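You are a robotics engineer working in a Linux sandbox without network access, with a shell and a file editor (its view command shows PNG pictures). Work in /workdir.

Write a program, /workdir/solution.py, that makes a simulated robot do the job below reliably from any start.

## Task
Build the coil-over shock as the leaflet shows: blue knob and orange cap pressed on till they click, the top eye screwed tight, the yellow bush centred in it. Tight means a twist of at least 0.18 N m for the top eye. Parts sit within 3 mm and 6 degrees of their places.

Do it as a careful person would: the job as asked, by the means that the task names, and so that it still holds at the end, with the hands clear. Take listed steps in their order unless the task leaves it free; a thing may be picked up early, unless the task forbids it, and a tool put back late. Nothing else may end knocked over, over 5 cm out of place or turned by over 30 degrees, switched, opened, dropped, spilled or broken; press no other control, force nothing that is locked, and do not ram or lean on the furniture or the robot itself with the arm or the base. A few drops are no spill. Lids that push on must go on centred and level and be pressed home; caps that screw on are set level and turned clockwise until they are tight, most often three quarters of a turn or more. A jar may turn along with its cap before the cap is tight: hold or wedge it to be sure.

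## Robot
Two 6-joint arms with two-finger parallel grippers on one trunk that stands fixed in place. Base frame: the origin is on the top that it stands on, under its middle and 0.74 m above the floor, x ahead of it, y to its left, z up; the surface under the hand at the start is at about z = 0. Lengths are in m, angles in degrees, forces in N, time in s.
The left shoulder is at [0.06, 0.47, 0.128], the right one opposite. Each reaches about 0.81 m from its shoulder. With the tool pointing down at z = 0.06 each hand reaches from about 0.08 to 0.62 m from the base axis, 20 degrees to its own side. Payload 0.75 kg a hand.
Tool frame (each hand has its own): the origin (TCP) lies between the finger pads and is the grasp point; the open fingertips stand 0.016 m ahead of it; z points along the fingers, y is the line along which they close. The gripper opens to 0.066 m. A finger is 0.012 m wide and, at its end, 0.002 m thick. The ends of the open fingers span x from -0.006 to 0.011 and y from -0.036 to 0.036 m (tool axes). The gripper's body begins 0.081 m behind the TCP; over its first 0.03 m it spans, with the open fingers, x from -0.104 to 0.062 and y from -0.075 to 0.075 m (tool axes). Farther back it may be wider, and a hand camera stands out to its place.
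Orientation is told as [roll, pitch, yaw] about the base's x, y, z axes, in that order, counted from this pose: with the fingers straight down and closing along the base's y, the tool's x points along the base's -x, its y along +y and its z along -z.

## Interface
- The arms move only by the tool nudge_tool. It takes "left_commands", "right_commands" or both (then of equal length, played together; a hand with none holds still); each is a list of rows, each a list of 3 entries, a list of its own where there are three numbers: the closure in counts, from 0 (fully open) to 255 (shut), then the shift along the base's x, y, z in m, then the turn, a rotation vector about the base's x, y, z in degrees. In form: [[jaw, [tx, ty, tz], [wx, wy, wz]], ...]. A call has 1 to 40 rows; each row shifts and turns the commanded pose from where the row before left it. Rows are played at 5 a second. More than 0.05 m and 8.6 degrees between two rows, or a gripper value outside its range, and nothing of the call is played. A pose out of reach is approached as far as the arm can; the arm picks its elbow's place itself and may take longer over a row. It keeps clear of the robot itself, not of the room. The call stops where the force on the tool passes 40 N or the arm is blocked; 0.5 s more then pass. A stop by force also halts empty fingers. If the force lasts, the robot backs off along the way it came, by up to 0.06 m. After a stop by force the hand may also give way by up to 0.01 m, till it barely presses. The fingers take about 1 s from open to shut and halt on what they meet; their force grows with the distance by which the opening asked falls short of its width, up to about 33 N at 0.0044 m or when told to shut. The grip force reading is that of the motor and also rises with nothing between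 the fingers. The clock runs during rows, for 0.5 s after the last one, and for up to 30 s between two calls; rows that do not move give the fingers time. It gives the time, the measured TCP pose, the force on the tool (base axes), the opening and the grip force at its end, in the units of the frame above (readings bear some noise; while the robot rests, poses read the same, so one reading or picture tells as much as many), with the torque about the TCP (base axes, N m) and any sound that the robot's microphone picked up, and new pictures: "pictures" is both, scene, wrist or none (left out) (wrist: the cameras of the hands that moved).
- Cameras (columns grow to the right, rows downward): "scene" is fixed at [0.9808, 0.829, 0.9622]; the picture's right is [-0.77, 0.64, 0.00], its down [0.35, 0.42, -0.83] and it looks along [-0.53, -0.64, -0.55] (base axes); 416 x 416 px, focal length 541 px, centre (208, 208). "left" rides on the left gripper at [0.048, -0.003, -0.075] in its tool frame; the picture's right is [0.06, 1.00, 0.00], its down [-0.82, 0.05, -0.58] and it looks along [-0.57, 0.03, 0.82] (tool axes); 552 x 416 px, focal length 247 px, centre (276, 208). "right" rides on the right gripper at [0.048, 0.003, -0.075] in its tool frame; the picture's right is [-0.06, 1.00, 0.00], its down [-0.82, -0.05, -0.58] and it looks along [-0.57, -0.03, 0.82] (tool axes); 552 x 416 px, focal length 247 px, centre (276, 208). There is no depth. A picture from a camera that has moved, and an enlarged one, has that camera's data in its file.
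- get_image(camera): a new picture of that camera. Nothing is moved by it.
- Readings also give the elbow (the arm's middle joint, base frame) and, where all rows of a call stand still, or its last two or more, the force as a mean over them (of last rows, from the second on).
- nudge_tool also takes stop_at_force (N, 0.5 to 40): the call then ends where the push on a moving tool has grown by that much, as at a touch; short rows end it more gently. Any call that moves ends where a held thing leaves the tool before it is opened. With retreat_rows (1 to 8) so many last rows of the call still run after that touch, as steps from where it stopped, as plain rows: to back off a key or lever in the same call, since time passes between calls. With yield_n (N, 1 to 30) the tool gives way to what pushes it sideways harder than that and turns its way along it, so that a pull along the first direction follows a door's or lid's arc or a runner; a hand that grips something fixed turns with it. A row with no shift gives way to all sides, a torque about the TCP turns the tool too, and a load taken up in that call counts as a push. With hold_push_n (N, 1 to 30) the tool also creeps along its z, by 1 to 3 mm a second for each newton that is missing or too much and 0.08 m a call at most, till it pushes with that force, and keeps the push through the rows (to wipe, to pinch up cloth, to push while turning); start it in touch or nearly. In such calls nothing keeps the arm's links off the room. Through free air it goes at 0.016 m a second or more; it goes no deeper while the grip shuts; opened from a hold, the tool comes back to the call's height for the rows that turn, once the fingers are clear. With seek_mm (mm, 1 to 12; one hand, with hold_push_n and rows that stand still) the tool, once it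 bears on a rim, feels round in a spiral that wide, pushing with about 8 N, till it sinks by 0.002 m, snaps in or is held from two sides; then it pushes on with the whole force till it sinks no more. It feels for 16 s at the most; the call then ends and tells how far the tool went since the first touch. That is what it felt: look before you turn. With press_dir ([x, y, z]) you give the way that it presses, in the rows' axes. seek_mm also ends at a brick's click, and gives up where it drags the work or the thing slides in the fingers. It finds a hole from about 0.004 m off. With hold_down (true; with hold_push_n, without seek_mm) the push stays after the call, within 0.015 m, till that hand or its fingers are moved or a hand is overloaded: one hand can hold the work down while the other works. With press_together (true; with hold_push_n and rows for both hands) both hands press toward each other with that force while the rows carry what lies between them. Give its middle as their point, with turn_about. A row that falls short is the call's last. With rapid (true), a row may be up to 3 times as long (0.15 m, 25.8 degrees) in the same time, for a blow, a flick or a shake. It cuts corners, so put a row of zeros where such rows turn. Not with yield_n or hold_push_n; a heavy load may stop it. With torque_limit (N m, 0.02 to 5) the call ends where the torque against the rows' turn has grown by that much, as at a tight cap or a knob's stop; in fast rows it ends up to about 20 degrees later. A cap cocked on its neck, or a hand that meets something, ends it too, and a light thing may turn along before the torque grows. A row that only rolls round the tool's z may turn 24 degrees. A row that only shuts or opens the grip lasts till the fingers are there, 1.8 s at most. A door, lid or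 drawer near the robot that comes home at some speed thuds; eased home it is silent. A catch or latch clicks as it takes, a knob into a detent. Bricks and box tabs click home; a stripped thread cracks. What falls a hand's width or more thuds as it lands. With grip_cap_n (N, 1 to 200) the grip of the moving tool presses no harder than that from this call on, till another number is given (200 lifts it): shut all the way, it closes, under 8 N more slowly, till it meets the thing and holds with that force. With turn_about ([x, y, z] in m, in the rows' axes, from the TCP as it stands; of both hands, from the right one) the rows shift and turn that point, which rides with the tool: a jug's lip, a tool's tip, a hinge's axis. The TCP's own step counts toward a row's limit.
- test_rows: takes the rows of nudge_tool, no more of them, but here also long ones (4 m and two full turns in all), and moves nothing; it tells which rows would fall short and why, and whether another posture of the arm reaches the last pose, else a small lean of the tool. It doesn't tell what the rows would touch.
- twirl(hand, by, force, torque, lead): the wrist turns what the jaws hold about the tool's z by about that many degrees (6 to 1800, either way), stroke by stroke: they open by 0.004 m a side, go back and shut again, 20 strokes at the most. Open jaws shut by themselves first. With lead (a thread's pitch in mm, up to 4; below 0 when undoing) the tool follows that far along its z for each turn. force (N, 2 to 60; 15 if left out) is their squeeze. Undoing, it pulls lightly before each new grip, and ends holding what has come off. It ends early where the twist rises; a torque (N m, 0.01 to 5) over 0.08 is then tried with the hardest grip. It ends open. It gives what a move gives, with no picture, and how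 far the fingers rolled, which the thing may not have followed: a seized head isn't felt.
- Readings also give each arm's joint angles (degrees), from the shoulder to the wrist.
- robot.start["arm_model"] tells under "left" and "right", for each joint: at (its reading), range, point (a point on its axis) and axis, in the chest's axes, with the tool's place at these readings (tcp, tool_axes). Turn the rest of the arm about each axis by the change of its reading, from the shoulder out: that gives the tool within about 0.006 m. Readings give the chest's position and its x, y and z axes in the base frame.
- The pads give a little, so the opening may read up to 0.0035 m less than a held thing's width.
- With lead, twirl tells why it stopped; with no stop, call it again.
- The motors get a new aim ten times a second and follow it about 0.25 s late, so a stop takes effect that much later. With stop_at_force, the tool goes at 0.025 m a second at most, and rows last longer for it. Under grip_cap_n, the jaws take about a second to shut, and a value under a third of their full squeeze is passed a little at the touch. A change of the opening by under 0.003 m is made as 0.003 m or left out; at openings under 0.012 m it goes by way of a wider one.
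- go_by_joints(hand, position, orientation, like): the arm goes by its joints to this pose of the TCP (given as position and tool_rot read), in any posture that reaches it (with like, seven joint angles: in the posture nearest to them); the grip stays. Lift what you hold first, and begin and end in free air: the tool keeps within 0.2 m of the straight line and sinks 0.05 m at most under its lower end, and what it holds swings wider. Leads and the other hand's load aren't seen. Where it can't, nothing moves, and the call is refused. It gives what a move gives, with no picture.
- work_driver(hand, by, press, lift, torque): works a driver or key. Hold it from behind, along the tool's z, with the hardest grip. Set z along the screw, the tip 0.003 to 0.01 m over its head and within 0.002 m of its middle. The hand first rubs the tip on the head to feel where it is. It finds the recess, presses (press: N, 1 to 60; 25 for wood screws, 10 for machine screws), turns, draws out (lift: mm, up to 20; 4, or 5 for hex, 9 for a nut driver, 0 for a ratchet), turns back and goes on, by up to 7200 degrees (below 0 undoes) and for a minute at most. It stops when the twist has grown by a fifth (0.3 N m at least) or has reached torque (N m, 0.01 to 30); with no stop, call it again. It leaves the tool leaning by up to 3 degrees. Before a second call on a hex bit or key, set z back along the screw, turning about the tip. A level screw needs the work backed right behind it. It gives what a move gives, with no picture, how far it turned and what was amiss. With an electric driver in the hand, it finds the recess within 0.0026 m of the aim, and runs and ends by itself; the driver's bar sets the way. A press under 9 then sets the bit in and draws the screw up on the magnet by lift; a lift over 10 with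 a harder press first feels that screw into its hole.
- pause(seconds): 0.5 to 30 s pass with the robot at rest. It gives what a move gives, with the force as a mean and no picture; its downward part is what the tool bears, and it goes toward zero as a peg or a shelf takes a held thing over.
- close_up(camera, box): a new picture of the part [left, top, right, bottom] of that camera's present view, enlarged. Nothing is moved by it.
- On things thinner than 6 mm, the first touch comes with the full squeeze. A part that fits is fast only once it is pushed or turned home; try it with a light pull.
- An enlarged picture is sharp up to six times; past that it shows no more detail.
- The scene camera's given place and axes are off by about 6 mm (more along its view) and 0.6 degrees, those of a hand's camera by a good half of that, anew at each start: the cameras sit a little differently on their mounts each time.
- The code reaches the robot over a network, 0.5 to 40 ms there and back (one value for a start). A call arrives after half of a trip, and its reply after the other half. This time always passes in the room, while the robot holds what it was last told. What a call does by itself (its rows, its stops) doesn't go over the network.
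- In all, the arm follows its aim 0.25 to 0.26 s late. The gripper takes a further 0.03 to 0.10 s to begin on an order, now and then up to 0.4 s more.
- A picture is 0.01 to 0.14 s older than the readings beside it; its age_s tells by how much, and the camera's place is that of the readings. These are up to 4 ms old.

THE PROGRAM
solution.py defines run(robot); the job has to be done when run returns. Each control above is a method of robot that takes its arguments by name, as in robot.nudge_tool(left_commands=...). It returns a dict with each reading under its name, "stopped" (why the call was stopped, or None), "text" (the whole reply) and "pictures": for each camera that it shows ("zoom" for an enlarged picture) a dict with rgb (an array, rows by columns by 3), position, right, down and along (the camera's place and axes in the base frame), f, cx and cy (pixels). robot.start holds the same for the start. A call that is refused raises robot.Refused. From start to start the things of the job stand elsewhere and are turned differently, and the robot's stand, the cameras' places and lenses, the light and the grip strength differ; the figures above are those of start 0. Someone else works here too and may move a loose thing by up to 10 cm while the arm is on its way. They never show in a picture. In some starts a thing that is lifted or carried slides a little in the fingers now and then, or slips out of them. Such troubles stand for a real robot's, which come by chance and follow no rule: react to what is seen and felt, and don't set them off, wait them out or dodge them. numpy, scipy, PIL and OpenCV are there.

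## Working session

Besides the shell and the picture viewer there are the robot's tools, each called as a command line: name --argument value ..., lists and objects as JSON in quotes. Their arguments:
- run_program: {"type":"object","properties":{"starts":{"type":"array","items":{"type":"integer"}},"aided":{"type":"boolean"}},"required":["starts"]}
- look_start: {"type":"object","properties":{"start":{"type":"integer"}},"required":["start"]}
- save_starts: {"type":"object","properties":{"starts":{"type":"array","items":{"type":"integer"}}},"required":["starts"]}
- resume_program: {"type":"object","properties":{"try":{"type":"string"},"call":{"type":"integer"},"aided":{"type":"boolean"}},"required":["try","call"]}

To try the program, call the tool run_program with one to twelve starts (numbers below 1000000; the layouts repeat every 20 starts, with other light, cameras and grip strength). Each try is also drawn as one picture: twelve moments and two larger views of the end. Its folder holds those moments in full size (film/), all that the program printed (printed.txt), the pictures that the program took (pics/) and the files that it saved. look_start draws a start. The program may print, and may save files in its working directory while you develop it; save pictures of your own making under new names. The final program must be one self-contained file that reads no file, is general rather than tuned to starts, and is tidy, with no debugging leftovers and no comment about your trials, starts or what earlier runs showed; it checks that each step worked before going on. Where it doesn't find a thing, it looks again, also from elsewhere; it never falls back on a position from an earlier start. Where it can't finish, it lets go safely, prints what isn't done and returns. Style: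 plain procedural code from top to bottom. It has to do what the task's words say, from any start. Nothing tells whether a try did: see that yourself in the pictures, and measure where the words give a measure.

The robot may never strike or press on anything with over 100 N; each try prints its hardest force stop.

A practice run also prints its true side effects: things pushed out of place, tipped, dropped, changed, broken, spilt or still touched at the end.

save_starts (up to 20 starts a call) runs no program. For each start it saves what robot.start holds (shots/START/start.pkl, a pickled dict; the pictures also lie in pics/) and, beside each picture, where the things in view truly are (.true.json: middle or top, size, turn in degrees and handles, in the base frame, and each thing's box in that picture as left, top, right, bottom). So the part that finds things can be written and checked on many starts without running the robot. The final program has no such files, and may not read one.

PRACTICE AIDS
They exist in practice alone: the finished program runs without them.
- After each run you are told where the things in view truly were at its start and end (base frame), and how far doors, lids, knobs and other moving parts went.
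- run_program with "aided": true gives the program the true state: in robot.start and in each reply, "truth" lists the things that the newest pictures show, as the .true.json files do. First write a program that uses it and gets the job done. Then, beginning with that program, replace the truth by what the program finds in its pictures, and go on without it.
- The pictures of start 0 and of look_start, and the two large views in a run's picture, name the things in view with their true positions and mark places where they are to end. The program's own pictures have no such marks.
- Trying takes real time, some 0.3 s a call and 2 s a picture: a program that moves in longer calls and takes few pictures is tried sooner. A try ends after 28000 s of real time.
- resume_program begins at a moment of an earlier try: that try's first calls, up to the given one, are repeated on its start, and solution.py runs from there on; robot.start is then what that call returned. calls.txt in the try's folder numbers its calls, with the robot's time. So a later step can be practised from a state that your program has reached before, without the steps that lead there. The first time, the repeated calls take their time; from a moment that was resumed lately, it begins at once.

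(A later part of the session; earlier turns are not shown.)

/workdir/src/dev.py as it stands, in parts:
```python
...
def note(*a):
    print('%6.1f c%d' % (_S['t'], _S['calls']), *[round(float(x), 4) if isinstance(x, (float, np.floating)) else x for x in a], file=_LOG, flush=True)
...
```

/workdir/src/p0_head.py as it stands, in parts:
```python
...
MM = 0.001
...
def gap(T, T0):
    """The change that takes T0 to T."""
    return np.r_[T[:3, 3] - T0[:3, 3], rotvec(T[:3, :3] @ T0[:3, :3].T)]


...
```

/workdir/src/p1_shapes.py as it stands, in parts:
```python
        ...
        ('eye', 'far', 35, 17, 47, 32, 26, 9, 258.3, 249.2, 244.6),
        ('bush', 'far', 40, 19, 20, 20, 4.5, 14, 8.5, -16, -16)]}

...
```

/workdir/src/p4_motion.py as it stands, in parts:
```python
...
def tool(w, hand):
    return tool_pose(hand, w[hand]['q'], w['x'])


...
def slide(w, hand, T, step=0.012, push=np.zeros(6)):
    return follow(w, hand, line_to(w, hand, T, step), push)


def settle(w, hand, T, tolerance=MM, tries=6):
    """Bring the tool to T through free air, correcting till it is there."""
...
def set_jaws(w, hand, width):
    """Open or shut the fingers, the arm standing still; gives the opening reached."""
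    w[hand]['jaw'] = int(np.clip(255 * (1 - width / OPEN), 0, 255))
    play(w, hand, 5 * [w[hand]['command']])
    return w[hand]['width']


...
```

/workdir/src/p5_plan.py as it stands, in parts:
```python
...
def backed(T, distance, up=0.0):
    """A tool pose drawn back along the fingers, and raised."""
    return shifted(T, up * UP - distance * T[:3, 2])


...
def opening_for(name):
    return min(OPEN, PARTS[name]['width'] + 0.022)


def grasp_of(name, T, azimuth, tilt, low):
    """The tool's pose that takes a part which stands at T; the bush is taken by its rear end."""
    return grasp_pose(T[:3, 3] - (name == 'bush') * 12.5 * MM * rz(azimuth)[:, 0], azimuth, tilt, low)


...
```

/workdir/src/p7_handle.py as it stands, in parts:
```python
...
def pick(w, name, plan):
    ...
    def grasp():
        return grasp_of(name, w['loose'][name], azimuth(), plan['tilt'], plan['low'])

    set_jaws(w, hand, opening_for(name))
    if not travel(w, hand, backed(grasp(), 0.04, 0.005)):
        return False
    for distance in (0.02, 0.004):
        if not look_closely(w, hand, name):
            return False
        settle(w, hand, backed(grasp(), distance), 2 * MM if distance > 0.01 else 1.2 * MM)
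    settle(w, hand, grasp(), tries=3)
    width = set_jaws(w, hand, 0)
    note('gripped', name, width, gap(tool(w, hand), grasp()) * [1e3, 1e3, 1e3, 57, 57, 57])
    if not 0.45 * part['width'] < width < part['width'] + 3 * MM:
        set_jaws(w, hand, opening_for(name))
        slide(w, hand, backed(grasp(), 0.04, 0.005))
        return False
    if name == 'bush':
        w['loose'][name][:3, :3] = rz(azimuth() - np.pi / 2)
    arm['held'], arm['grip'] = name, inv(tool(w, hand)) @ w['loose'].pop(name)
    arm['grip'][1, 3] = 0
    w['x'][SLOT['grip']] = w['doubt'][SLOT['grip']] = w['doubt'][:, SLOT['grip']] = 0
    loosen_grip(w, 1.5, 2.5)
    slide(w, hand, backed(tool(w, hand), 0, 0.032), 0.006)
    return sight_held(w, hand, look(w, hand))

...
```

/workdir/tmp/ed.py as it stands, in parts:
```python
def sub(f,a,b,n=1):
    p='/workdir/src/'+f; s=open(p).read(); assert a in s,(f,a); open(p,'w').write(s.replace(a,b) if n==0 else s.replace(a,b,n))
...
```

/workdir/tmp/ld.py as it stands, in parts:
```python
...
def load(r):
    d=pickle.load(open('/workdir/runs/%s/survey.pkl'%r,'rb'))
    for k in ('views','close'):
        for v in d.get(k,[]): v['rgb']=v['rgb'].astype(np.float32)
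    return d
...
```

```bash
cd /workdir && cat src/p8a*.py src/p8b*.py src/p9*.py src/dev.py build.py
```

```text
# ---------------------------------------------------------------------------------------------
# Mounting the parts
# ---------------------------------------------------------------------------------------------

# How parts are pushed home: the fingers' tilt to the part's axis, their opening, its length.
PUSHES = dict(knob=(25 * DEG, 0, 15 * MM), cap=(35 * DEG, 19 * MM, 12 * MM),
              bush=(-50 * DEG, 10 * MM, 32 * MM))


def carry_pose(w, hand, level, azimuth, aside=(0, 0, 0)):
    """The tool's pose that has the held part at a level of its way."""
    return tool_on(seat_of(w, w[hand]['held'], level) @ pose(place=aside), hold_of(w, hand), azimuth)


def held_offset(w, hand):
    """The held part's foot as seen from level 0 of its way."""
    return inv(seat_of(w, w[hand]['held'], 0)) @ tool(w, hand) @ hold_of(w, hand)


def observe(w, hand):
    """See how the held part and the jig stand to each other. False if the part isn't seen."""
    if not still_held(w, hand):
        return False
    loosen_grip(w, 0.7, 1.5)
    seen = False
    for view in (look(w, hand), look(w, 'scene', held_pose(w, hand)[:3, 3] - 0.03 * UP, 0.09)):
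        seen |= view['camera'] == hand and sight_held(w, hand, view)
        sight_jig(w, view, 2, screens(w, jig=False))
        if 'eye' in w['mounted']:
            sight_eye(w, view)
    seen |= sight_held(w, hand, view)
    note('observed', held_offset(w, hand)[:3, 3] * 1e3, held_offset(w, hand)[:2, 2] / DEG)
    return seen


def lower(w, hand, level, azimuth, step=0.008):
    """Take the held part along its way. Gives how far its foot stays above the level."""
    slide(w, hand, carry_pose(w, hand, level, azimuth), step)
    note('lowered', level, held_offset(w, hand)[:3, 3] * 1e3, w[hand]['force'])
    return held_offset(w, hand)[2, 3] - level


def wiggle(w, hand, level, azimuth):
    """Feel round in a spiral, bearing on lightly."""
    path = [w[hand]['q']]
    for turn in np.linspace(0, 2.5, 21):
        aside = rz(2 * np.pi * turn)[:, 0] * min(1 + turn, 2.5, 8 * (2.5 - turn)) * MM
        path.append(joints_for(w, hand, carry_pose(w, hand, level, azimuth, aside), path[-1]))
    note('WIGGLE')
    follow(w, hand, path[1:])


def pass_ledge(w, hand, azimuth):
    """Get the held part past the place where its way gets narrow."""
    ledge = PARTS[w[hand]['held']]['ledge']
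    for _ in range(4):
        settle(w, hand, carry_pose(w, hand, ledge + 5 * MM, azimuth), 1.5 * MM)
        if not observe(w, hand):
            return False
        settle(w, hand, carry_pose(w, hand, ledge + 5 * MM, azimuth), 0.7 * MM)
        if lower(w, hand, ledge - 5 * MM, azimuth, 0.002) > 2.5 * MM:
            wiggle(w, hand, ledge - 5 * MM, azimuth)
        observe(w, hand)
        if held_offset(w, hand)[2, 3] < ledge - 2 * MM:
            return True
    return False


def plan_way(w, hand, name):
    """The azimuth in which the held part goes on, and the levels at which its way begins and ends."""
    part, hold = PARTS[name], hold_of(w, hand)
    top = {'knob': STEM_TOP, 'bush': 0.01}.get(name, ROD_TIP) + 0.02
    tips = apply(inv(hold), FINGERTIP)[:, 2].min()
    end = max(part['rest'], (0.012 if name == 'bush' else part['level']) - tips)
    plans = []
    for side in (0, np.pi) if name == 'bush' else (0,):
        plan = plan_descent(dict(w, side=side), hand, name, hold, top, end, part['width'] + 0.011)
        plans += [(*plan, side)] if plan else []
    note('descent', name, end, plans)
    if plans:
        _, azimuth, end, w['side'] = min(plans)
        return azimuth, top, end
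    return None


def thread_on(w, hand, name):
    """Take the held part along its way as far as it goes unforced, and leave it there."""
    note_step(w, 'held' + name)
    for _ in range(3):
        way = plan_way(w, hand, name)
        if not way:
            return False
        azimuth, top, end = way
        start = carry_pose(w, hand, top, azimuth)
        miss = gap(start, tool(w, hand))
        if norm(miss[:3]) < 0.02 and norm(miss[3:]) < 15 * DEG:
            break
        if not (travel(w, hand, start) and observe(w, hand)):
            return False
    if not pass_ledge(w, hand, azimuth):
        return False
    if held_offset(w, hand)[2, 3] > end + 0.015:
        lower(w, hand, end + 0.006, azimuth)
    lower(w, hand, end, azimuth, 0.002)
    put_on_record(w, name, let_go(w, hand))
    return True


def put_on_record(w, name, T):
    """Count a part as mounted, turned about its axis as T is."""
    seat = seat_of(w, name, PARTS[name]['rest'])
    spin = heading((inv(seat) @ T @ LEADING_END[name])[:3, 0])
    w['mounted'][name] = seat @ pose(rz(spin)) @ inv(LEADING_END[name])


def measure(w, hand, name, doubt=3):
    """How far above its home a mounted part is, by the scene camera or the hand's; None if it
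    isn't seen, or not on its axis."""
    T, seat = w['mounted'][name], seat_of(w, name)
    turn = np.kron(np.eye(2), seat[:3, :3])
    slack = turn @ spread([1, 1, doubt], [2, 2, 15 if name in ('helper', 'spring') else 0.01]) @ turn.T
    heights = []
    for view in (look(w, 'scene', T[:3, 3] + PARTS[name]['height'] / 2 * UP, 0.08), look(w, hand)):
        refresh(w, view, screens(w, but=[name]))
        found = sight(w, view, SHAPE[name], lambda x: T, slack, 4)
        show(w, view, 'mounted ' + name, SHAPE[name], found, convincing(found))
        if convincing(found):
            offset = inv(seat) @ found['T'] @ LEADING_END[name]
            if norm(offset[:2, 3]) < 4 * MM and lean(offset) < 5 * DEG:
                heights.append(offset[2, 3])
    note('measured', name, np.array(heights) * 1e3)
    return np.average(heights, weights=[3, 1][:len(heights)]) if heights else None


def approach(w, hand, name, level):
    """Bring the fingertips close to the rear end of a mounted part whose foot is at a level.
    Gives a function from the part's level to the tool's pose that touches it, or None."""
    tilt, width, length = PUSHES[name]
    hold = inv(grasp_pose(length * UP, 0, tilt, 0))
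    end = PARTS[name]['level']
    plan = plan_descent(w, hand, name, hold, level + 0.025, end, width)
    note('push plan', name, plan)
    if not plan or plan[2] > end + MM:
        return None

    def touching(at):
        return tool_on(seat_of(w, name, at), hold, plan[1])

    set_jaws(w, hand, width)
    if not travel(w, hand, touching(level + 0.025)):
        return None
    view = look(w, hand)
    sight_jig(w, view, 2, screens(w, jig=False))
    if name == 'bush':
        sight_eye(w, view)
    settle(w, hand, touching(level + 0.007))
    return touching


def press_home(w, hand, name):
    """Press on the knob, or on the cap either side of the rod, ever harder till it clicks."""
    rest, clicks = PARTS[name]['rest'], w['clicks']
    touching = approach(w, hand, name, rest)
    if not touching:
        return False
    slide(w, hand, touching(rest), 0.002)
    q, push = w[hand]['q'], np.zeros(6)
    while w['clicks'] == clicks and w[hand]['force'][2] < 31 and push[2] > -45:
        push[:3] += [*np.clip(w[hand]['force'][:2] / 3, -2, 2), -5]
        if not follow(w, hand, 2 * [q], push):
            break
        note('pressed', push[:3], tool(w, hand)[:3, 3] * 1e3, w[hand]['force'])
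    follow(w, hand, 3 * [w[hand]['q']])
    slide(w, hand, touching(rest + 0.01))
    slide(w, hand, backed(tool(w, hand), 0.03, 0.005))
    return w['clicks'] > clicks


def centre_bush(w, hand):
    """Push the bush along the eye, from either side, till it sticks out alike on both."""
    home = PARTS['bush']['level']
    for _ in range(7):
        miss = measure(w, hand, 'bush', 6)
        if miss is None or abs(miss) < 1.3 * MM:
            return miss is not None
        if miss < 0:
            w['side'] += np.pi
        w['mounted']['bush'] = seat_of(w, 'bush', home + abs(miss)) @ inv(LEADING_END['bush'])
        touching = approach(w, hand, 'bush', home + abs(miss))
        if not touching:
            return False
        axis = seat_of(w, 'bush')[:3, 2]
        for force in range(0, 30, 3):
            slide(w, hand, touching(home + 0.3 * MM), 0.0015, np.r_[-force * axis, 0, 0, 0])
            note('pushed', force, gap(tool(w, hand), touching(home))[:3] @ axis * 1e3, w[hand]['force'])
            if gap(tool(w, hand), touching(home))[:3] @ axis < MM:
                break
        w['mounted']['bush'] = seat_of(w, 'bush') @ inv(LEADING_END['bush'])
        slide(w, hand, backed(touching(home + 0.015), 0.02))
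    return False
# ---------------------------------------------------------------------------------------------
# Screwing the eye tight
# ---------------------------------------------------------------------------------------------

PITCH = 1.2 * MM
TIGHT = 0.4  # N m as read, of which the wrist's friction takes about 0.1
AROUND_EYE = 52 * MM


def sight_eye(w, view, yaws=None):
    """Correct the model by the mounted eye. With yaws to try, find how it is turned, and how far
    down it is, as well. False if the view doesn't show it."""
    T = w['mounted']['eye']
    refresh(w, view, screens(w, but=['eye']) + screens(w, jig=False, but=w['mounted']))

    def turned(yaw):
        return lambda x: pose(rz(yaw) @ T[:3, :3], [*jig_pose(x)[:2, 3], T[2, 3]])

    slack = spread(0.3, [0.3, 0.3, 1.5]) if yaws is None else spread([0.3, 0.3, 2], [0.5, 0.5, 15])
    found = best_of(sight(w, view, SHAPE['eye'], turned(yaw), slack, 2)
                    for yaw in ([0] if yaws is None else yaws))
    show(w, view, 'eye', SHAPE['eye'], found, convincing(found))
    if convincing(found):
        seen = learn(w, view, found)
        if yaws is None:
            seen = nudged(T, 0.5 * gap(seen, T) * [0, 0, 0, 0, 0, 1])
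        w['mounted']['eye'] = pose(rz(heading(seen[:3, 0])), place_of(w, 'eye', seen[2, 3]))
        note('eye at', seen[2, 3] * 1e3, wrap(heading(seen[:3, 0]) - w['x'][SLOT['jig']][2], np.pi) / DEG)
    return convincing(found)


def look_at_eye(w):
    view = look(w, 'scene', place_of(w, 'eye') + 0.02 * UP, 0.05)
    return sight_eye(w, view, np.arange(0, 180, 30) * DEG)


def wrench_pose(w, azimuth, tilt, level):
    """The tool's pose with the fingers on the eye's ring, when the eye's foot is at this level."""
    return pose(facing(azimuth, tilt), place_of(w, 'eye', level + 0.036 - 0.004 * np.sin(tilt)))


def plan_strokes(w, hand):
    """The least tilt at which the arm, well bent, can turn the eye, and how far in one stroke."""
    radial = heading(place_of(w, 'eye') - SHOULDER[hand])
    for tilt, span in np.array([(0, 180), (8, 90), (14, 90), (20, 90), (28, 90), (35, 90)]) * DEG:
        joints = [posture(hand, wrench_pose(w, radial + side * (span / 2 + 15 * DEG), tilt,
                                            PARTS['eye']['rest']), w['x']) for side in (-1, 0, 1)]
        if all(q is not None and q[2] > 42 * DEG for q in joints):
            break
    return radial, tilt, span


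def swivel(w, hand, start, end, tilt, level, **options):
    """Take the tool round the rod's axis from one azimuth to another."""
    path = [w[hand]['q']]
    for azimuth in np.linspace(start, end, int(abs(end - start) / (6.5 * DEG)) + 2)[1:]:
        path.append(joints_for(w, hand, wrench_pose(w, azimuth, tilt, level), path[-1]))
    return follow(w, hand, path[1:], **options)


def azimuth_of(w, hand, near):
    return near + wrap(heading(tool(w, hand)[:3, 1]) - np.pi / 2 - near)


def twist_home(w, hand, radial, tilt, level):
    """Turn on by small steps while the twist rises. True once it stays at the full twist."""
    start, firm = azimuth_of(w, hand, radial), 0
    for step in range(1, 25):
        swivel(w, hand, start - (step - 1) * 1.5 * DEG, start - step * 1.5 * DEG, tilt, level)
        twist = w[hand]['torque'][2]
        note('twist', step, w[hand]['q'][5] / DEG, w[hand]['force'], w[hand]['torque'], w[hand]['width'])
        firm += twist > TIGHT
        if firm == 2 or twist > 1.3 * TIGHT or (step > 5 and twist < 0.4 * TIGHT):
            break
    return twist > TIGHT


def screw_eye(w):
    """Turn the eye clockwise, stroke by stroke, till it is tight."""
    hand, other = sorted(HANDS, key=lambda hand: norm(place_of(w, 'eye') - SHOULDER[hand]))
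    park(w, other)
    radial, tilt, span = plan_strokes(w, hand)
    note('strokes', hand, tilt / DEG, span / DEG)

    def first_from(azimuth):
        return radial + 15 * DEG + wrap(azimuth - radial - 15 * DEG, span)

    if not (look_at_eye(w) or look_at_eye(w)):
        return False
    level = w['mounted']['eye'][2, 3]
    start = first_from(heading(w['mounted']['eye'][:3, 0]))
    set_jaws(w, hand, AROUND_EYE)
    if not travel(w, hand, backed(wrench_pose(w, start, tilt, level), 0.04)):
        return False
    for distance in (0.015, 0):
        sight_eye(w, look(w, hand))
        settle(w, hand, backed(wrench_pose(w, start, tilt, level), distance), 1.5 * MM)
    tight = False
    for _ in range(int(8 * 360 * DEG / span)):
        settle(w, hand, wrench_pose(w, start, tilt, level), 1.2 * MM, 4)
        if set_jaws(w, hand, 0) < 0.012:
            break
        end = radial - span / 2
        free = swivel(w, hand, start, end, tilt, level - PITCH * span / (2 * np.pi), torque_limit=0.1)
        now = azimuth_of(w, hand, radial)
        note('stroke', free, (start - now) / DEG, tool(w, hand)[:3, 3] * 1e3, w[hand]['force'], w[hand]['torque'], w[hand]['width'])
        level = max(PARTS['eye']['level'], level - PITCH * (start - now) / (2 * np.pi))
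        if not free or w[hand]['torque'][2] > 0.5 * TIGHT:
            tight = twist_home(w, hand, radial, tilt, level)
            now = azimuth_of(w, hand, radial)
        if tight:
            break
        set_jaws(w, hand, AROUND_EYE)
        start = first_from(now)
        swivel(w, hand, now, start, tilt, level)
    set_jaws(w, hand, AROUND_EYE)
    slide(w, hand, backed(tool(w, hand), 0.04))
    park(w, hand)
    w['mounted']['eye'][2, 3] = level
    return look_at_eye(w) and tight and w['mounted']['eye'][2, 3] < PARTS['eye']['level'] + 2 * MM
# ---------------------------------------------------------------------------------------------
# The job
# ---------------------------------------------------------------------------------------------

def new_state(robot):
    w = dict(robot=robot, x=np.zeros(len(ERRORS)), doubt=np.diag(ERRORS ** 2), views={}, clicks=0,
             white={camera: np.array([150.0, 168, 175]) for camera in HANDS + ('scene',)},
             loose={}, mounted={}, pegs={}, leaflet=0.15, side=0)
    for hand in HANDS:
        w[hand] = dict(jaw=0, bias=np.zeros(6), held=None)
    take_readings(w, robot.start)
    return w


def put_on(w, name):
    """Fetch a part and put it on, looking for it again whenever it isn't where it should be."""
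    hand = w[PARTS[name]['arm']]
    for _ in range(5):
        park(w, HANDS[hand == 'left'])
        if (w[hand]['held'] or fetch(w, name)) and thread_on(w, hand, name):
            return True
        for arm in HANDS:
            if w[arm]['held'] and not still_held(w, arm):
                w['loose'][name] = pose(place=held_pose(w, arm)[:3, 3] * [1, 1, 0])
                w[arm]['held'] = None
        if not w[hand]['held']:
            find_again(w, name)
    return False


def fit_part(w, name):
    """One step of the leaflet. True if the part is seen, and heard or felt, to be home."""
    hand, clicks = w[PARTS[name]['arm']], w['clicks']
    if name not in w['mounted'] and not put_on(w, name):
        return False
    note_step(w, 'on' + name)
    if name == 'eye':
        return screw_eye(w) or screw_eye(w)
    if name == 'bush':
        return centre_bush(w, hand)
    if name in PUSHES and w['clicks'] == clicks and not any(press_home(w, hand, name) for _ in range(3)):
        return False
    miss = measure(w, hand, name)
    return miss is not None and abs(miss) < 2.5 * MM


def assemble(w):
    for name in PARTS:
        if name in w.get('done', ()):
            continue
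        note_step(w, name)
        if not fit_part(w, name):
            print('Not done:', name)
            note('FAILED', name)
            return
        w['done'] = w.get('done', []) + [name]
    for hand in HANDS:
        park(w, hand)
    note('ALL DONE')


def run(robot):
    w = new_state(robot)
    find_parts(w, calibrate(w, survey(w)))
    assemble(w)
# ---- development hooks ----
import os as _os, time as _time
np.set_printoptions(precision=2, suppress=True, linewidth=200)
_S = dict(t=0, n=0, calls=0, save=True)
_LOG = open('log.txt', 'a') if _os.path.basename(_os.getcwd()) != 'workdir' else None
_RAW = open('raw.txt', 'a') if _LOG else None
def note(*a):
    print('%6.1f c%d' % (_S['t'], _S['calls']), *[round(float(x), 4) if isinstance(x, (float, np.floating)) else x for x in a], file=_LOG, flush=True)
def note_reply(w, control, arguments, reply):
    _S['calls'] += 1; _S['t'] = reply.get('time_s', _S['t'])
    if _LOG: print('c%d' % _S['calls'], control, reply.get('text', '').replace('\n', ' | '), file=_RAW, flush=True)
    extra = [l for l in reply.get('text', '').split('\n') if l.strip() and not l.startswith(('left_', 'right_', 'time_s', 'chest', 'left joints', 'right joints', 'truth', 'stops so far')) and 'stops so far' not in l and 'joints allow' not in l]
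    if control not in ('get_image', 'close_up') and (extra or reply.get('stopped')): note('REPLY', control, ' | '.join(extra)[:300])
def overlay(view, items, scale=1.5):
    im = cv2.resize(view['rgb'].astype(np.uint8), None, fx=scale, fy=scale, interpolation=cv2.INTER_CUBIC)
    for shape, T, col in items:
        E = visible_edges(view, shape, T, 6.); uv = project(view, apply(T, E['points']))[0]
        for p in uv: cv2.circle(im, tuple(np.round(((p + .5) * scale - .5) * 16).astype(int).tolist()), 14, col, -1, cv2.LINE_AA, 4)
    return im
def show(w, view, name, shape, found, good):
    _S['n'] += 1
    note('  see#%d' % _S['n'], view['camera'], name, 'OK' if good else 'NO', *(('sc%.2f rk%.2f su%.1f n%d' % (found['score'], found['rank'], found['surprise'], found['count']), gap(found['T'], found['expected']) * [1e3, 1e3, 1e3, 57, 57, 57] if 'expected' in found else found['T'][:3, 3] * 1e3) if found else ()))
    if _S['save'] and name != 'fingers':
        _os.makedirs('see', exist_ok=True)
        im = overlay(view, [(shape, found['T'], (0, 255, 0) if good else (255, 0, 255))] if found else [])
        if view['camera'] in HANDS: im = im[::-1, ::-1]
        cv2.imwrite('see/%03d_%s.jpg' % (_S['n'], name.replace(' ', '_')), im[..., ::-1])
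import pickle as _pickle
def note_step(w, name):
    note('======== STEP', name)
    d = {k: v for k, v in w.items() if k != 'robot'}
    d['views'] = {c: dict(v, layers={}, rgb=v['rgb'].astype(np.uint8)) for c, v in w['views'].items()}
    _pickle.dump((d, dict(_S)), open('state_%s_%d.pkl' % (name, _S['calls']), 'wb'))
_run = run
def run(robot):
    f = '/workdir/resume.txt'
    if robot.start.get('time_s', 0) > 0 and _os.path.exists(f):
        spec = open(f).read().split(); w, s = _pickle.load(open(spec[0], 'rb')); _S.update(s)
        w['robot'] = robot; take_readings(w, robot.start)
        if len(spec) > 1: return exec(open(spec[1]).read(), dict(globals(), w=w))
        return assemble(w)
    _run(robot)
import glob,re,sys
final='final' in sys.argv
parts=[open(f).read().rstrip('\n') for f in sorted(glob.glob('/workdir/src/p*.py'))]
s='\n\n\n'.join(parts)+'\n'
if final: s=re.sub(r'(?m)^\s*?( +)(note|note_\w+|show)\(.*\)\n','',s)
else: s+='\n\n'+open('/workdir/src/dev.py').read()
compile(s,'solution.py','exec')
open('/workdir/solution.py','w').write(s)
print(len(s.split('\n')),'lines; long:',[i+1 for i,l in enumerate(s.split('\n')) if len(l)>100][:20] if final else '')
import ast,builtins
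tree=ast.parse(s); top={n.name for n in tree.body if isinstance(n,ast.FunctionDef)}
glob_=set(top)|{x.id for n in tree.body if not isinstance(n,ast.FunctionDef) for x in ast.walk(n) if isinstance(x,ast.Name) and isinstance(x.ctx,ast.Store)}|{(a.asname or a.name) for n in tree.body if isinstance(n,(ast.Import,ast.ImportFrom)) for a in n.names}|set(dir(builtins))
used={x.id for x in ast.walk(tree) if isinstance(x,ast.Name) and isinstance(x.ctx,ast.Load)}
for f in tree.body:
    if isinstance(f,ast.FunctionDef):
        loc={x.id for x in ast.walk(f) if isinstance(x,ast.Name) and isinstance(x.ctx,ast.Store)}|{a.arg for a in ast.walk(f) if isinstance(a,ast.arg)}|{x.name for x in ast.walk(f) if isinstance(x,(ast.FunctionDef,ast.ExceptHandler)) and x is not f}
        called={x.func.id for x in ast.walk(f) if isinstance(x,ast.Call) and isinstance(x.func,ast.Name)}
        if loc&top&called: print('SHADOW',f.name,loc&top&called)
        und={x.id for x in ast.walk(f) if isinstance(x,ast.Name)}-loc-glob_
        if und: print('UNDEFINED',f.name,und)
if final: print('unused:',(glob_-set(dir(builtins)))-used)
```

```bash
cd /workdir; ls runs; ls runs/026*; ls runs/026*/see | tail -20; cat tmp/lg.sh; cat shots/10/pics/*scene*.true.json | head -c 5000
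```

```text
002_start1
003_start3
004_start16
005_start10
006_start10
007_start10
008_start10
009_start0
009_start12
009_start17
009_start3
010_start10
010_start3
011_start10
012_start10
013_start10
013_start3
014_start10
014_start3
015_start10
016_start10
017_start10
018_start10
019_start10
020_start10
021_start10
022_start10
023_start10
024_start10
025_start10
026_start10
calls.txt
film
film.png
log.txt
pics
printed.txt
raw.txt
see
solution.py
state_bush_647.pkl
264_bush.jpg
265_bush.jpg
266_bush.jpg
267_bush.jpg
268_bush.jpg
269_bush.jpg
#!/bin/bash
# usage: lg.sh run [regex]
grep -E "${2:-STEP|REPLY|REFUSED| NO|pressed|found again|staging}" runs/$1*/log.txt -h | sed 's/np.float64//g; s/  */ /g; s/\[ /[/g' | cut -c1-${3:-170}
{"time_s": 0.0, "things": [{"name": "preload ring", "centre": [0.255, -0.313, 0.006], "size": [0.056, 0.056, 0.012], "yaw": 120.0, "tilt": 0, "foot_top_z": [0.0, 0.012], "box": [128, 216, 146, 228]}, {"name": "thrust seat", "centre": [0.072, 0.159, 0.027], "size": [0.055, 0.055, 0.009], "yaw": 93.0, "tilt": 0, "foot_top_z": [0.022, 0.031], "box": [281, 263, 303, 278]}, {"name": "helper spring", "centre": [0.141, -0.196, 0.014], "size": [0.052, 0.052, 0.028], "yaw": 124.0, "tilt": 0, "foot_top_z": [0.0, 0.028], "box": [180, 216, 197, 231]}, {"name": "spring coupler", "centre": [0.233, 0.272, 0.009], "size": [0.055, 0.055, 0.018], "yaw": 73.0, "tilt": 0, "foot_top_z": [0.0, 0.018], "box": [268, 322, 294, 344]}, {"name": "travel packer", "centre": [0.148, 0.163, 0.025], "size": [0.031, 0.031, 0.005], "yaw": 93.0, "tilt": 0, "foot_top_z": [0.022, 0.027], "box": [266, 279, 278, 289]}, {"name": "bump cone", "centre": [0.192, -0.404, 0.015], "size": [0.031, 0.031, 0.03], "yaw": 76.0, "tilt": 0, "foot_top_z": [0.0, 0.03], "box": [135, 196, 145, 208]}, {"name":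 "main spring", "centre": [0.053, -0.286, 0.051], "size": [0.055, 0.055, 0.102], "yaw": 54.0, "tilt": 0, "foot_top_z": [0.0, 0.102], "box": [185, 176, 202, 210]}, {"name": "top perch", "centre": [0.283, -0.181, 0.007], "size": [0.055, 0.055, 0.013], "yaw": 87.0, "tilt": 0, "foot_top_z": [0.0, 0.013], "box": [142, 238, 161, 251]}, {"name": "eye bush", "centre": [0.132, 0.262, 0.032], "size": [0.02, 0.032, 0.02], "yaw": 93.0, "tilt": 6, "foot_top_z": [0.021, 0.043], "box": [301, 295, 316, 308]}, {"name": "body cap", "centre": [0.237, 0.025, 0.006], "size": [0.034, 0.034, 0.012], "yaw": 117.0, "tilt": 0, "foot_top_z": [0.0, 0.012], "box": [202, 269, 215, 281]}, {"name": "top eye", "centre": [0.052, 0.258, 0.046], "size": [0.032, 0.022, 0.047], "yaw": 93.0, "tilt": 0, "foot_top_z": [0.022, 0.069], "box": [322, 271, 338, 292]}, {"name": "adjuster knob", "centre": [0.141, -0.297, 0.008], "size": [0.024, 0.024, 0.015], "yaw": 75.0, "tilt": 0, "foot_top_z": [0.0, 0.015], "box": [167, 208, 174, 215]}]}
```

View /workdir/start0/pics/000_scene.png

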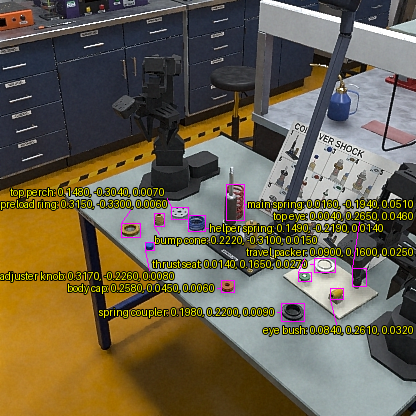

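```bash
cd /workdir && python3 - <<'E'
import json,glob
for s in range(20):
    f=glob.glob(f'shots/{s}/pics/*scene*.true.json')[0]
    t={x['name']:x for x in json.load(open(f))['things']}
    b=t.get('eye bush'); e=t.get('top eye')
    print(s,b and (b['centre'],b['yaw'],b['tilt'],b['foot_top_z']), e and (e['centre'],e['yaw'],e['tilt']))
E
tmp/lg.sh 026 'gripped|plan|found again|FAILED|settle' | tail -20; ls runs/026*/pics | head -30
```

```text
0 ([0.084, 0.261, 0.032], 87.0, 6, [0.021, 0.043]) ([0.004, 0.265, 0.046], 87.0, 0)
1 ([0.216, -0.349, 0.032], -94.0, 6, [0.021, 0.043]) ([0.296, -0.356, 0.046], -94.0, 0)
2 ([0.15, -0.277, 0.032], -81.0, 6, [0.021, 0.043]) ([0.229, -0.264, 0.046], -81.0, 0)
3 ([0.202, -0.229, 0.032], -81.0, 6, [0.021, 0.043]) ([0.281, -0.216, 0.046], -81.0, 0)
4 ([0.101, 0.28, 0.032], 73.0, 6, [0.021, 0.043]) ([0.024, 0.303, 0.046], 73.0, 0)
5 ([0.179, -0.341, 0.032], -109.0, 6, [0.021, 0.043]) ([0.255, -0.368, 0.046], -109.0, 0)
6 ([0.068, 0.275, 0.032], 114.0, 6, [0.021, 0.043]) ([-0.005, 0.243, 0.046], 114.0, 0)
7 ([0.16, -0.29, 0.032], -91.0, 6, [0.021, 0.043]) ([0.24, -0.291, 0.046], -91.0, 0)
8 ([0.233, -0.27, 0.032], -81.0, 6, [0.021, 0.043]) ([0.312, -0.257, 0.046], -81.0, 0)
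9 ([0.125, 0.297, 0.032], 110.0, 6, [0.021, 0.043]) ([0.05, 0.269, 0.046], 110.0, 0)
10 ([0.132, 0.262, 0.032], 93.0, 6, [0.021, 0.043]) ([0.052, 0.258, 0.046], 93.0, 0)
11 ([0.234, -0.37, 0.032], -72.0, 6, [0.021, 0.043]) ([0.31, -0.345, 0.046], -72.0, 0)
12 ([0.233, -0.331, 0.032], -88.0, 6, [0.021, 0.043]) ([0.313, -0.328, 0.046], -88.0, 0)
13 ([0.135, -0.289, 0.032], -117.0, 6, [0.021, 0.043]) ([0.206, -0.325, 0.046], -117.0, 0)
14 ([0.07, 0.239, 0.032], 97.0, 6, [0.021, 0.043]) ([-0.01, 0.229, 0.046], 97.0, 0)
15 ([0.205, -0.377, 0.032], -74.0, 6, [0.021, 0.043]) ([0.282, -0.354, 0.046], -74.0, 0)
16 ([0.067, 0.295, 0.032], 98.0, 6, [0.021, 0.043]) ([-0.013, 0.284, 0.046], 98.0, 0)
17 ([0.069, 0.264, 0.032], 91.0, 6, [0.021, 0.043]) ([-0.011, 0.263, 0.046], 91.0, 0)
18 ([0.219, -0.295, 0.032], -94.0, 6, [0.021, 0.043]) ([0.299, -0.301, 0.046], -94.0, 0)
19 ([0.205, -0.352, 0.032], -89.0, 6, [0.021, 0.043]) ([0.285, -0.35, 0.046], -89.0, 0)
 808.0 c647 plan bush {'hand': 'left', 'azimuth': (3.141644480930376), 'tilt': 0.6981317007977318, 'low': (0.0045000000000000005), 'ease': (0.7457523478669422)}
 815.9 c654 settle 1 [0.3 -0.93 0.07 -0.13 -0.07 0.17] [0. 0. 0.03 0. 0.04 0. ]
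 817.1 c656 settle 1 [0.33 -0.43 -0.41 -0.04 -0.07 0.16] [-0. -0.03 0.03 0. 0.08 0. ]
 819.0 c658 settle 2 [-0.1 -0.67 0.02 -0.17 -0.07 -0.1 ] [-0.01 -0.06 0.06 0. 0.13 0. ]
 820.9 c659 gripped bush 0.0276 [0.6 0.36 0.08 0.21 -0.08 0.03]
 831.4 c669 found again bush 1.5626 [137.01 259.74 12. ]
 842.2 c674 settle 1 [0.67 -1.47 0.34 -0.13 -0.14 0.3 ] [0.01 -0.06 0.1 0. 0.04 0. ]
 848.1 c682 found again bush 1.5059 [135.81 259.84 12. ]
 856.8 c688 found again bush 1.5371 [134.31 259.34 12. ]
 865.4 c694 found again bush 1.5189 [135.02 259.5 12. ]
 875.5 c699 settle 1 [0.34 -0.03 0.25 -0.15 -0.17 -0.09] [0. 0.07 -0.03 0. 0.04 0. ]
 881.4 c707 found again bush 1.5395 [136.63 259.99 12. ]
 881.4 c707 FAILED bush
712_zoom.json
712_zoom.png
718_left.json
718_left.png
720_left.json
720_left.png
731_left.json
731_left.png
733_left.json
733_left.png
734_zoom.json
734_zoom.png
738_left.json
738_left.png
740_left.json
740_left.png
745_left.json
745_left.png
747_left.json
747_left.png
748_zoom.json
748_zoom.png
751_left.json
751_left.png
753_left.json
753_left.png
754_zoom.json
754_zoom.png
757_left.json
757_left.png
```

```bash
cd /workdir && ls runs/026*/see | head; python3 tmp/mont.py tmp/m.png 2 1 $(ls runs/026*/see/*bush* | head -2) && cat tmp/mont.py tmp/ed.py
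```

```text
264_bush.jpg
265_bush.jpg
266_bush.jpg
267_bush.jpg
268_bush.jpg
269_bush.jpg
import sys
from PIL import Image, ImageDraw
def mont(files,out,cols=2,scale=2):
    ims=[Image.open(f).convert('RGB') for f in files]
    w=int(max(i.width for i in ims)*scale);h=int(max(i.height for i in ims)*scale)
    rows=(len(ims)+cols-1)//cols
    M=Image.new('RGB',(w*cols,h*rows))
    for k,i in enumerate(ims):
        a=i.resize((int(i.width*scale),int(i.height*scale)),Image.LANCZOS)
        ImageDraw.Draw(a).text((3,3),files[k].split('/')[-1],fill='red')
        M.paste(a,((k%cols)*w,(k//cols)*h))
    M.save(out)
if __name__=='__main__':
    mont(sys.argv[4:],sys.argv[1],int(sys.argv[2]),float(sys.argv[3]))
def sub(f,a,b,n=1):
    p='/workdir/src/'+f; s=open(p).read(); assert a in s,(f,a); open(p,'w').write(s.replace(a,b) if n==0 else s.replace(a,b,n))
def cut(f,a,b,new):
    p='/workdir/src/'+f; s=open(p).read(); i=s.index(a); j=len(s) if b is None else s.index(b,i+1); open(p,'w').write(s[:i]+new+s[j:])
```

View /workdir/tmp/m.png

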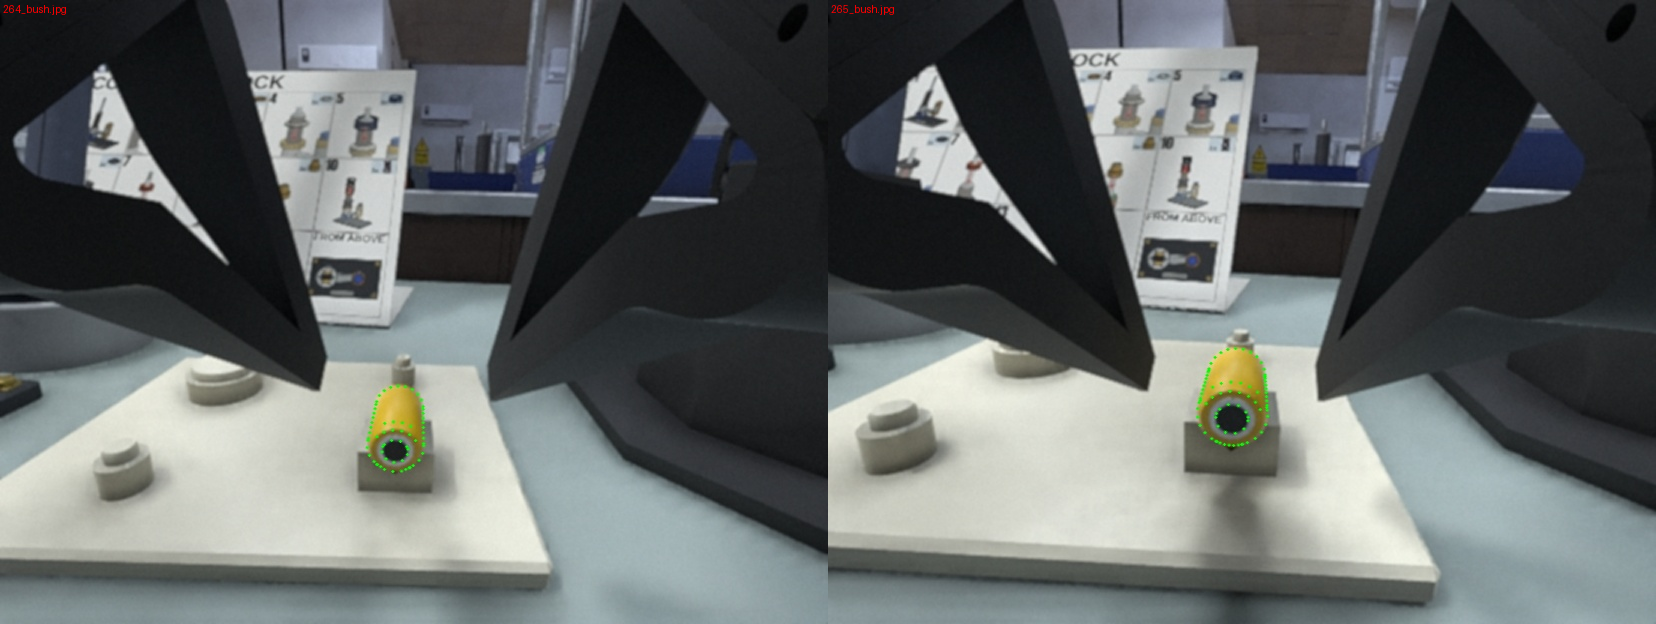

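```bash
cd /workdir && python3 - <<'E'
exec(open('tmp/ed.py').read())
sub('p1_shapes.py',"('bush', 'far', 40, 19, 20, 20, 4.5,","('bush', 'far', 40, 19, 20, 20, 6.5,")
sub('p5_plan.py',"* 12.5 * MM *","* 13.5 * MM *")
sub('p7_handle.py',"""    settle(w, hand, grasp(), tries=3)
    width = set_jaws(w, hand, 0)
    note('gripped', name, width, gap(tool(w, hand), grasp()) * [1e3, 1e3, 1e3, 57, 57, 57])
    if not 0.45 * part['width'] < width < part['width'] + 3 * MM:
        set_jaws(w, hand, opening_for(name))
        slide(w, hand, backed(grasp(), 0.04, 0.005))
        return False
""","""    for distance in (0, 1.5 * MM, 3 * MM):
        settle(w, hand, backed(grasp(), distance), tries=3)
        width = set_jaws(w, hand, 0)
        note('gripped', name, width, gap(tool(w, hand), grasp()) * [1e3, 1e3, 1e3, 57, 57, 57])
        good = 0.45 * part['width'] < width < part['width'] + 3 * MM
        if not good:
            set_jaws(w, hand, opening_for(name))
        if good or width < part['width']:
            break
    if not good:
        slide(w, hand, backed(grasp(), 0.04, 0.005))
        return False
""")
E
python3 build.py
```

```text
1857 lines; long: 
```

resume_program --try "025_start10" --call 647

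```text
start 10: the program ran to its end; ended at 858 s after 49 calls; force stops 0; side effects: none; picture: runs/027_start10/film.png
truly, at the start (base frame, m): preload ring middle [0.255, -0.313, 0.006], turned 120.0 degrees; thrust seat middle [0.072, 0.159, 0.027], turned 93.0 degrees; helper spring middle [0.141, -0.196, 0.014], turned 124.0 degrees; spring coupler middle [0.233, 0.272, 0.009], turned 73.0 degrees; travel packer middle [0.148, 0.163, 0.025], turned 93.0 degrees; bump cone middle [0.192, -0.404, 0.015], turned 76.0 degrees; main spring middle [0.053, -0.286, 0.051], turned 54.0 degrees; top perch middle [0.283, -0.181, 0.007], turned 87.0 degrees; eye bush middle [0.132, 0.262, 0.032], turned 93.0 degrees; body cap middle [0.237, 0.025, 0.006], turned 117.0 degrees; top eye middle [0.052, 0.258, 0.046], turned 93.0 degrees; adjuster knob middle [0.141, -0.297, 0.008], turned 75.0 degrees
truly, at the end (base frame, m): preload ring middle [0.13, -0.09, 0.088], turned -55.0 degrees; thrust seat middle [0.13, -0.09, 0.098], turned -133.0 degrees; helper spring middle [0.13, -0.091, 0.112], turned 16.0 degrees; spring coupler middle [0.13, -0.09, 0.13], turned 162.0 degrees; travel packer middle [0.13, -0.09, 0.18], turned 79.0 degrees; bump cone middle [0.192, -0.404, 0.015], turned 76.0 degrees; main spring middle [0.129, -0.091, 0.185], turned 119.0 degrees; top perch middle [0.13, -0.09, 0.237], turned 114.0 degrees; eye bush middle [0.13, -0.09, 0.274], turned -163.0 degrees; body cap middle [0.13, -0.09, 0.171], turned 102.0 degrees; top eye middle [0.13, -0.09, 0.267], turned -164.0 degrees; adjuster knob middle [0.13, -0.005, 0.13], turned -70.0 degrees
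```

```bash
cd /workdir && tmp/lg.sh 027 '.' 150
```

```text
 808.0 c647 ======== STEP bush
 808.0 c647 plan bush {'hand': 'left', 'azimuth': (3.141644480930376), 'tilt': 0.6981317007977318, 'low': (0.006500000000000001), 'ease': (0.746270335
 809.6 c648 travel left [0.18 0.27 0.08] (4, array([-41.25, 4.58, 124.02, -21.46, 84.19, 146.38]))
 814.4 c653 see#264 left bush OK sc0.65 rk1.32 su2.6 n100 [-2.1 -6.11 -0.24 -0.03 -0.04 1.9 ]
 815.9 c654 settle 1 [0.36 -1.1 0.71 -0.43 -0.16 0.12] [-0.01 0.1 0. 0. 0.05 0. ]
 815.9 c655 see#265 left bush OK sc0.74 rk1.43 su0.1 n121 [-0.01 -0.45 -0.18 0. -0.02 0.42]
 817.1 c656 settle 1 [-0.42 -0.91 -0.18 -0.02 0.1 -0.13] [0.04 0.01 0.07 0. 0.04 0. ]
 819.9 c659 settle 2 [0.98 -1.48 -0.11 -0.21 -0.13 0.03] [-0.05 0.06 0. 0. 0.09 0. ]
 821.8 c660 gripped bush 0.0187 [-0.7 1.64 -0.21 0.04 -0.04 0.15]
 823.7 c662 see#266 left held bush OK sc0.76 rk1.38 su2.1 n114 [0.05 -1.19 0.79 0.6 -1.57 2.24]
 823.7 c662 ======== STEP heldbush
 823.7 c662 descent bush -0.0085 [((-0.33596709422139154), (1.8287889213704855), (-0.008533896544775883), 3.141592653589793)]
 823.7 c662 travel left [0.12 -0.03 0.29] (6, array([-82.2 , 0.77, 88.04, -5.65, 46.73, -12.89]))
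 830.5 c670 see#267 left held bush OK sc0.79 rk1.36 su2.6 n110 [-0.98 0.9 0.42 -0.71 -0.78 -0.19]
 830.5 c670 see#268 left jig NO sc0.44 rk0.49 su1.7 n14 [-1.75 -0.54 0.03 -0.04 0.15 -0.02]
 830.5 c670 see#269 left eye OK sc0.71 rk1.14 su3.5 n49 [-1.35 -0.68 0.46 -0.1 -0.06 -0.71]
 830.5 c670 eye at 244.4666 -72.2132
 830.5 c670 see#270 scene jig OK sc0.65 rk0.98 su0.1 n54 [0.01 -0.03 0.04 0.01 0.01 -0. ]
 830.5 c670 see#271 scene eye OK sc0.70 rk1.35 su0.1 n194 [-0.05 -0.1 -0.04 -0.01 0. 0.22]
 830.5 c670 eye at 244.4666 -72.1031
 830.5 c670 see#272 scene held bush OK sc0.52 rk0.91 su0.6 n135 [-0.03 0.16 -0.09 0.54 0.18 0.07]
 830.5 c670 observed [-1.64 4.72 35.88] [0.03 -0.52]
 830.5 c670 descent bush -0.0072 [((-0.33305921993408316), (1.8359376725704282), (-0.007167972910726388), 3.141592653589793)]
 832.3 c671 settle 1 [-0.18 0.38 -1.23 -0. 0.09 0.03] [-0. 0.04 -0.17 0. 0.08 0. ]
 832.3 c673 see#273 left held bush OK sc0.79 rk1.33 su0.7 n109 [0.1 0.59 0.26 -0.55 -0.02 -0.12]
 832.3 c673 see#274 left jig NO
 832.3 c673 see#275 left eye OK sc0.80 rk1.32 su0.6 n69 [0.02 -0.37 0.04 -0.11 -0.03 0.11]
 832.3 c673 eye at 244.4666 -72.0484
 832.3 c673 see#276 scene jig OK sc0.76 rk1.13 su0.0 n54 [-0.02 -0. 0.04 0.01 0. -0. ]
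 832.3 c673 see#277 scene eye OK sc0.66 rk1.26 su0.1 n169 [-0.05 -0.09 -0.06 -0.01 0.01 -0.01]
 832.3 c673 eye at 244.4666 -72.0528
 832.3 c673 see#278 scene held bush OK sc0.49 rk0.85 su1.3 n128 [0.29 -0.43 -0.13 0.34 0.16 0.22]
 832.3 c673 observed [-0.63 1.34 13.25] [0.01 -0.23]
 835.5 c676 settle 3 [0.29 0.44 -0.12 0.24 -0.11 -0.12] [-0.01 -0.04 -0.11 0. 0. 0. ]
 837.3 c677 lowered 0.0035 [-0.93 0.6 3.75] [-2.3 9.6 -5.2]
 837.3 c679 see#279 left held bush OK sc0.74 rk1.27 su0.7 n92 [-0.51 0.41 0.2 -0.05 -0.33 -0.14]
 837.3 c679 see#280 left jig NO sc0.60 rk0.75 su0.0 n10 [-0.12 -0.06 0. -0.01 0.02 0.01]
 837.3 c679 see#281 left eye OK sc0.83 rk1.34 su0.7 n68 [0.19 -0.35 0.1 -0.05 -0.02 -0.17]
 837.3 c679 eye at 244.4666 -72.1398
 837.3 c679 see#282 scene jig OK sc0.69 rk1.04 su0.0 n54 [0.01 -0.03 0.03 0.01 0. 0. ]
 837.3 c679 see#283 scene eye OK sc0.63 rk1.20 su0.2 n166 [-0.08 -0.05 -0.05 -0.03 -0.04 -0.45]
 837.3 c679 eye at 244.4666 -72.3686
 837.3 c679 see#284 scene held bush NO sc0.34 rk0.54 su0.1 n96 [0.02 -0.01 -0.13 0.29 0.11 -0. ]
 837.3 c679 observed [-0.49 0.74 4.33] [0.26 -0.3 ]
 839.7 c680 lowered -0.0072 [-0.29 0.04 -7.5 ] [-2. 9.8 -6.1]
 843.7 c682 ======== STEP onbush
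 843.7 c684 see#285 scene mounted bush OK sc0.80 rk1.37 su3.2 n81 [-2.21 8.08 -0.74 -1.54 -0.49 0.44]
 843.7 c684 see#286 left mounted bush OK sc0.77 rk1.30 su3.9 n88 [-2.37 10.41 -0.27 -0.96 -0.33 -0.2 ]
 843.7 c684 measured bush [8.67 10.8 ]
 843.7 c684 push plan bush ((-0.33051842741134635), (1.8473011360065255), (-0.016))
 846.1 c685 travel left [0.12 -0.03 0.29] (3, array([-82.09, 1.75, 86.59, -5.92, 48.78, -14.51]))
 848.9 c689 see#287 left jig NO sc0.49 rk0.60 su0.1 n20 [0.12 -0.14 0.06 -0.02 -0.05 -0.02]
 848.9 c689 see#288 left eye OK sc0.68 rk1.12 su2.2 n46 [-0.15 0.17 -0.65 0.01 -0.02 0.21]
 848.9 c689 eye at 244.4666 -72.2643
 850.2 c690 settle 1 [-0.45 -0.5 -0.42 -0.13 0.09 -0. ] [0.01 -0.01 -0.06 0. 0.08 0. ]
 853.1 c691 pushed 0 0.7086 [-2.4 9.7 -5.7]
 854.5 c694 see#289 scene mounted bush OK sc0.79 rk1.36 su0.5 n82 [0.41 0.15 -0.54 0.23 0.07 -0.63]
 854.5 c694 see#290 left mounted bush OK sc0.72 rk1.24 su0.2 n29 [0.39 0.69 -0.09 -0.03 -0.02 -0.25]
 854.5 c694 measured bush [-0.02 0.54]
 854.5 c694 travel left [0.3 0.47 0.32] (2, array([-2.25, -20.57, 93.62, 3.21, 106.35, -4.1 ]))
 857.8 c696 ALL DONE
```

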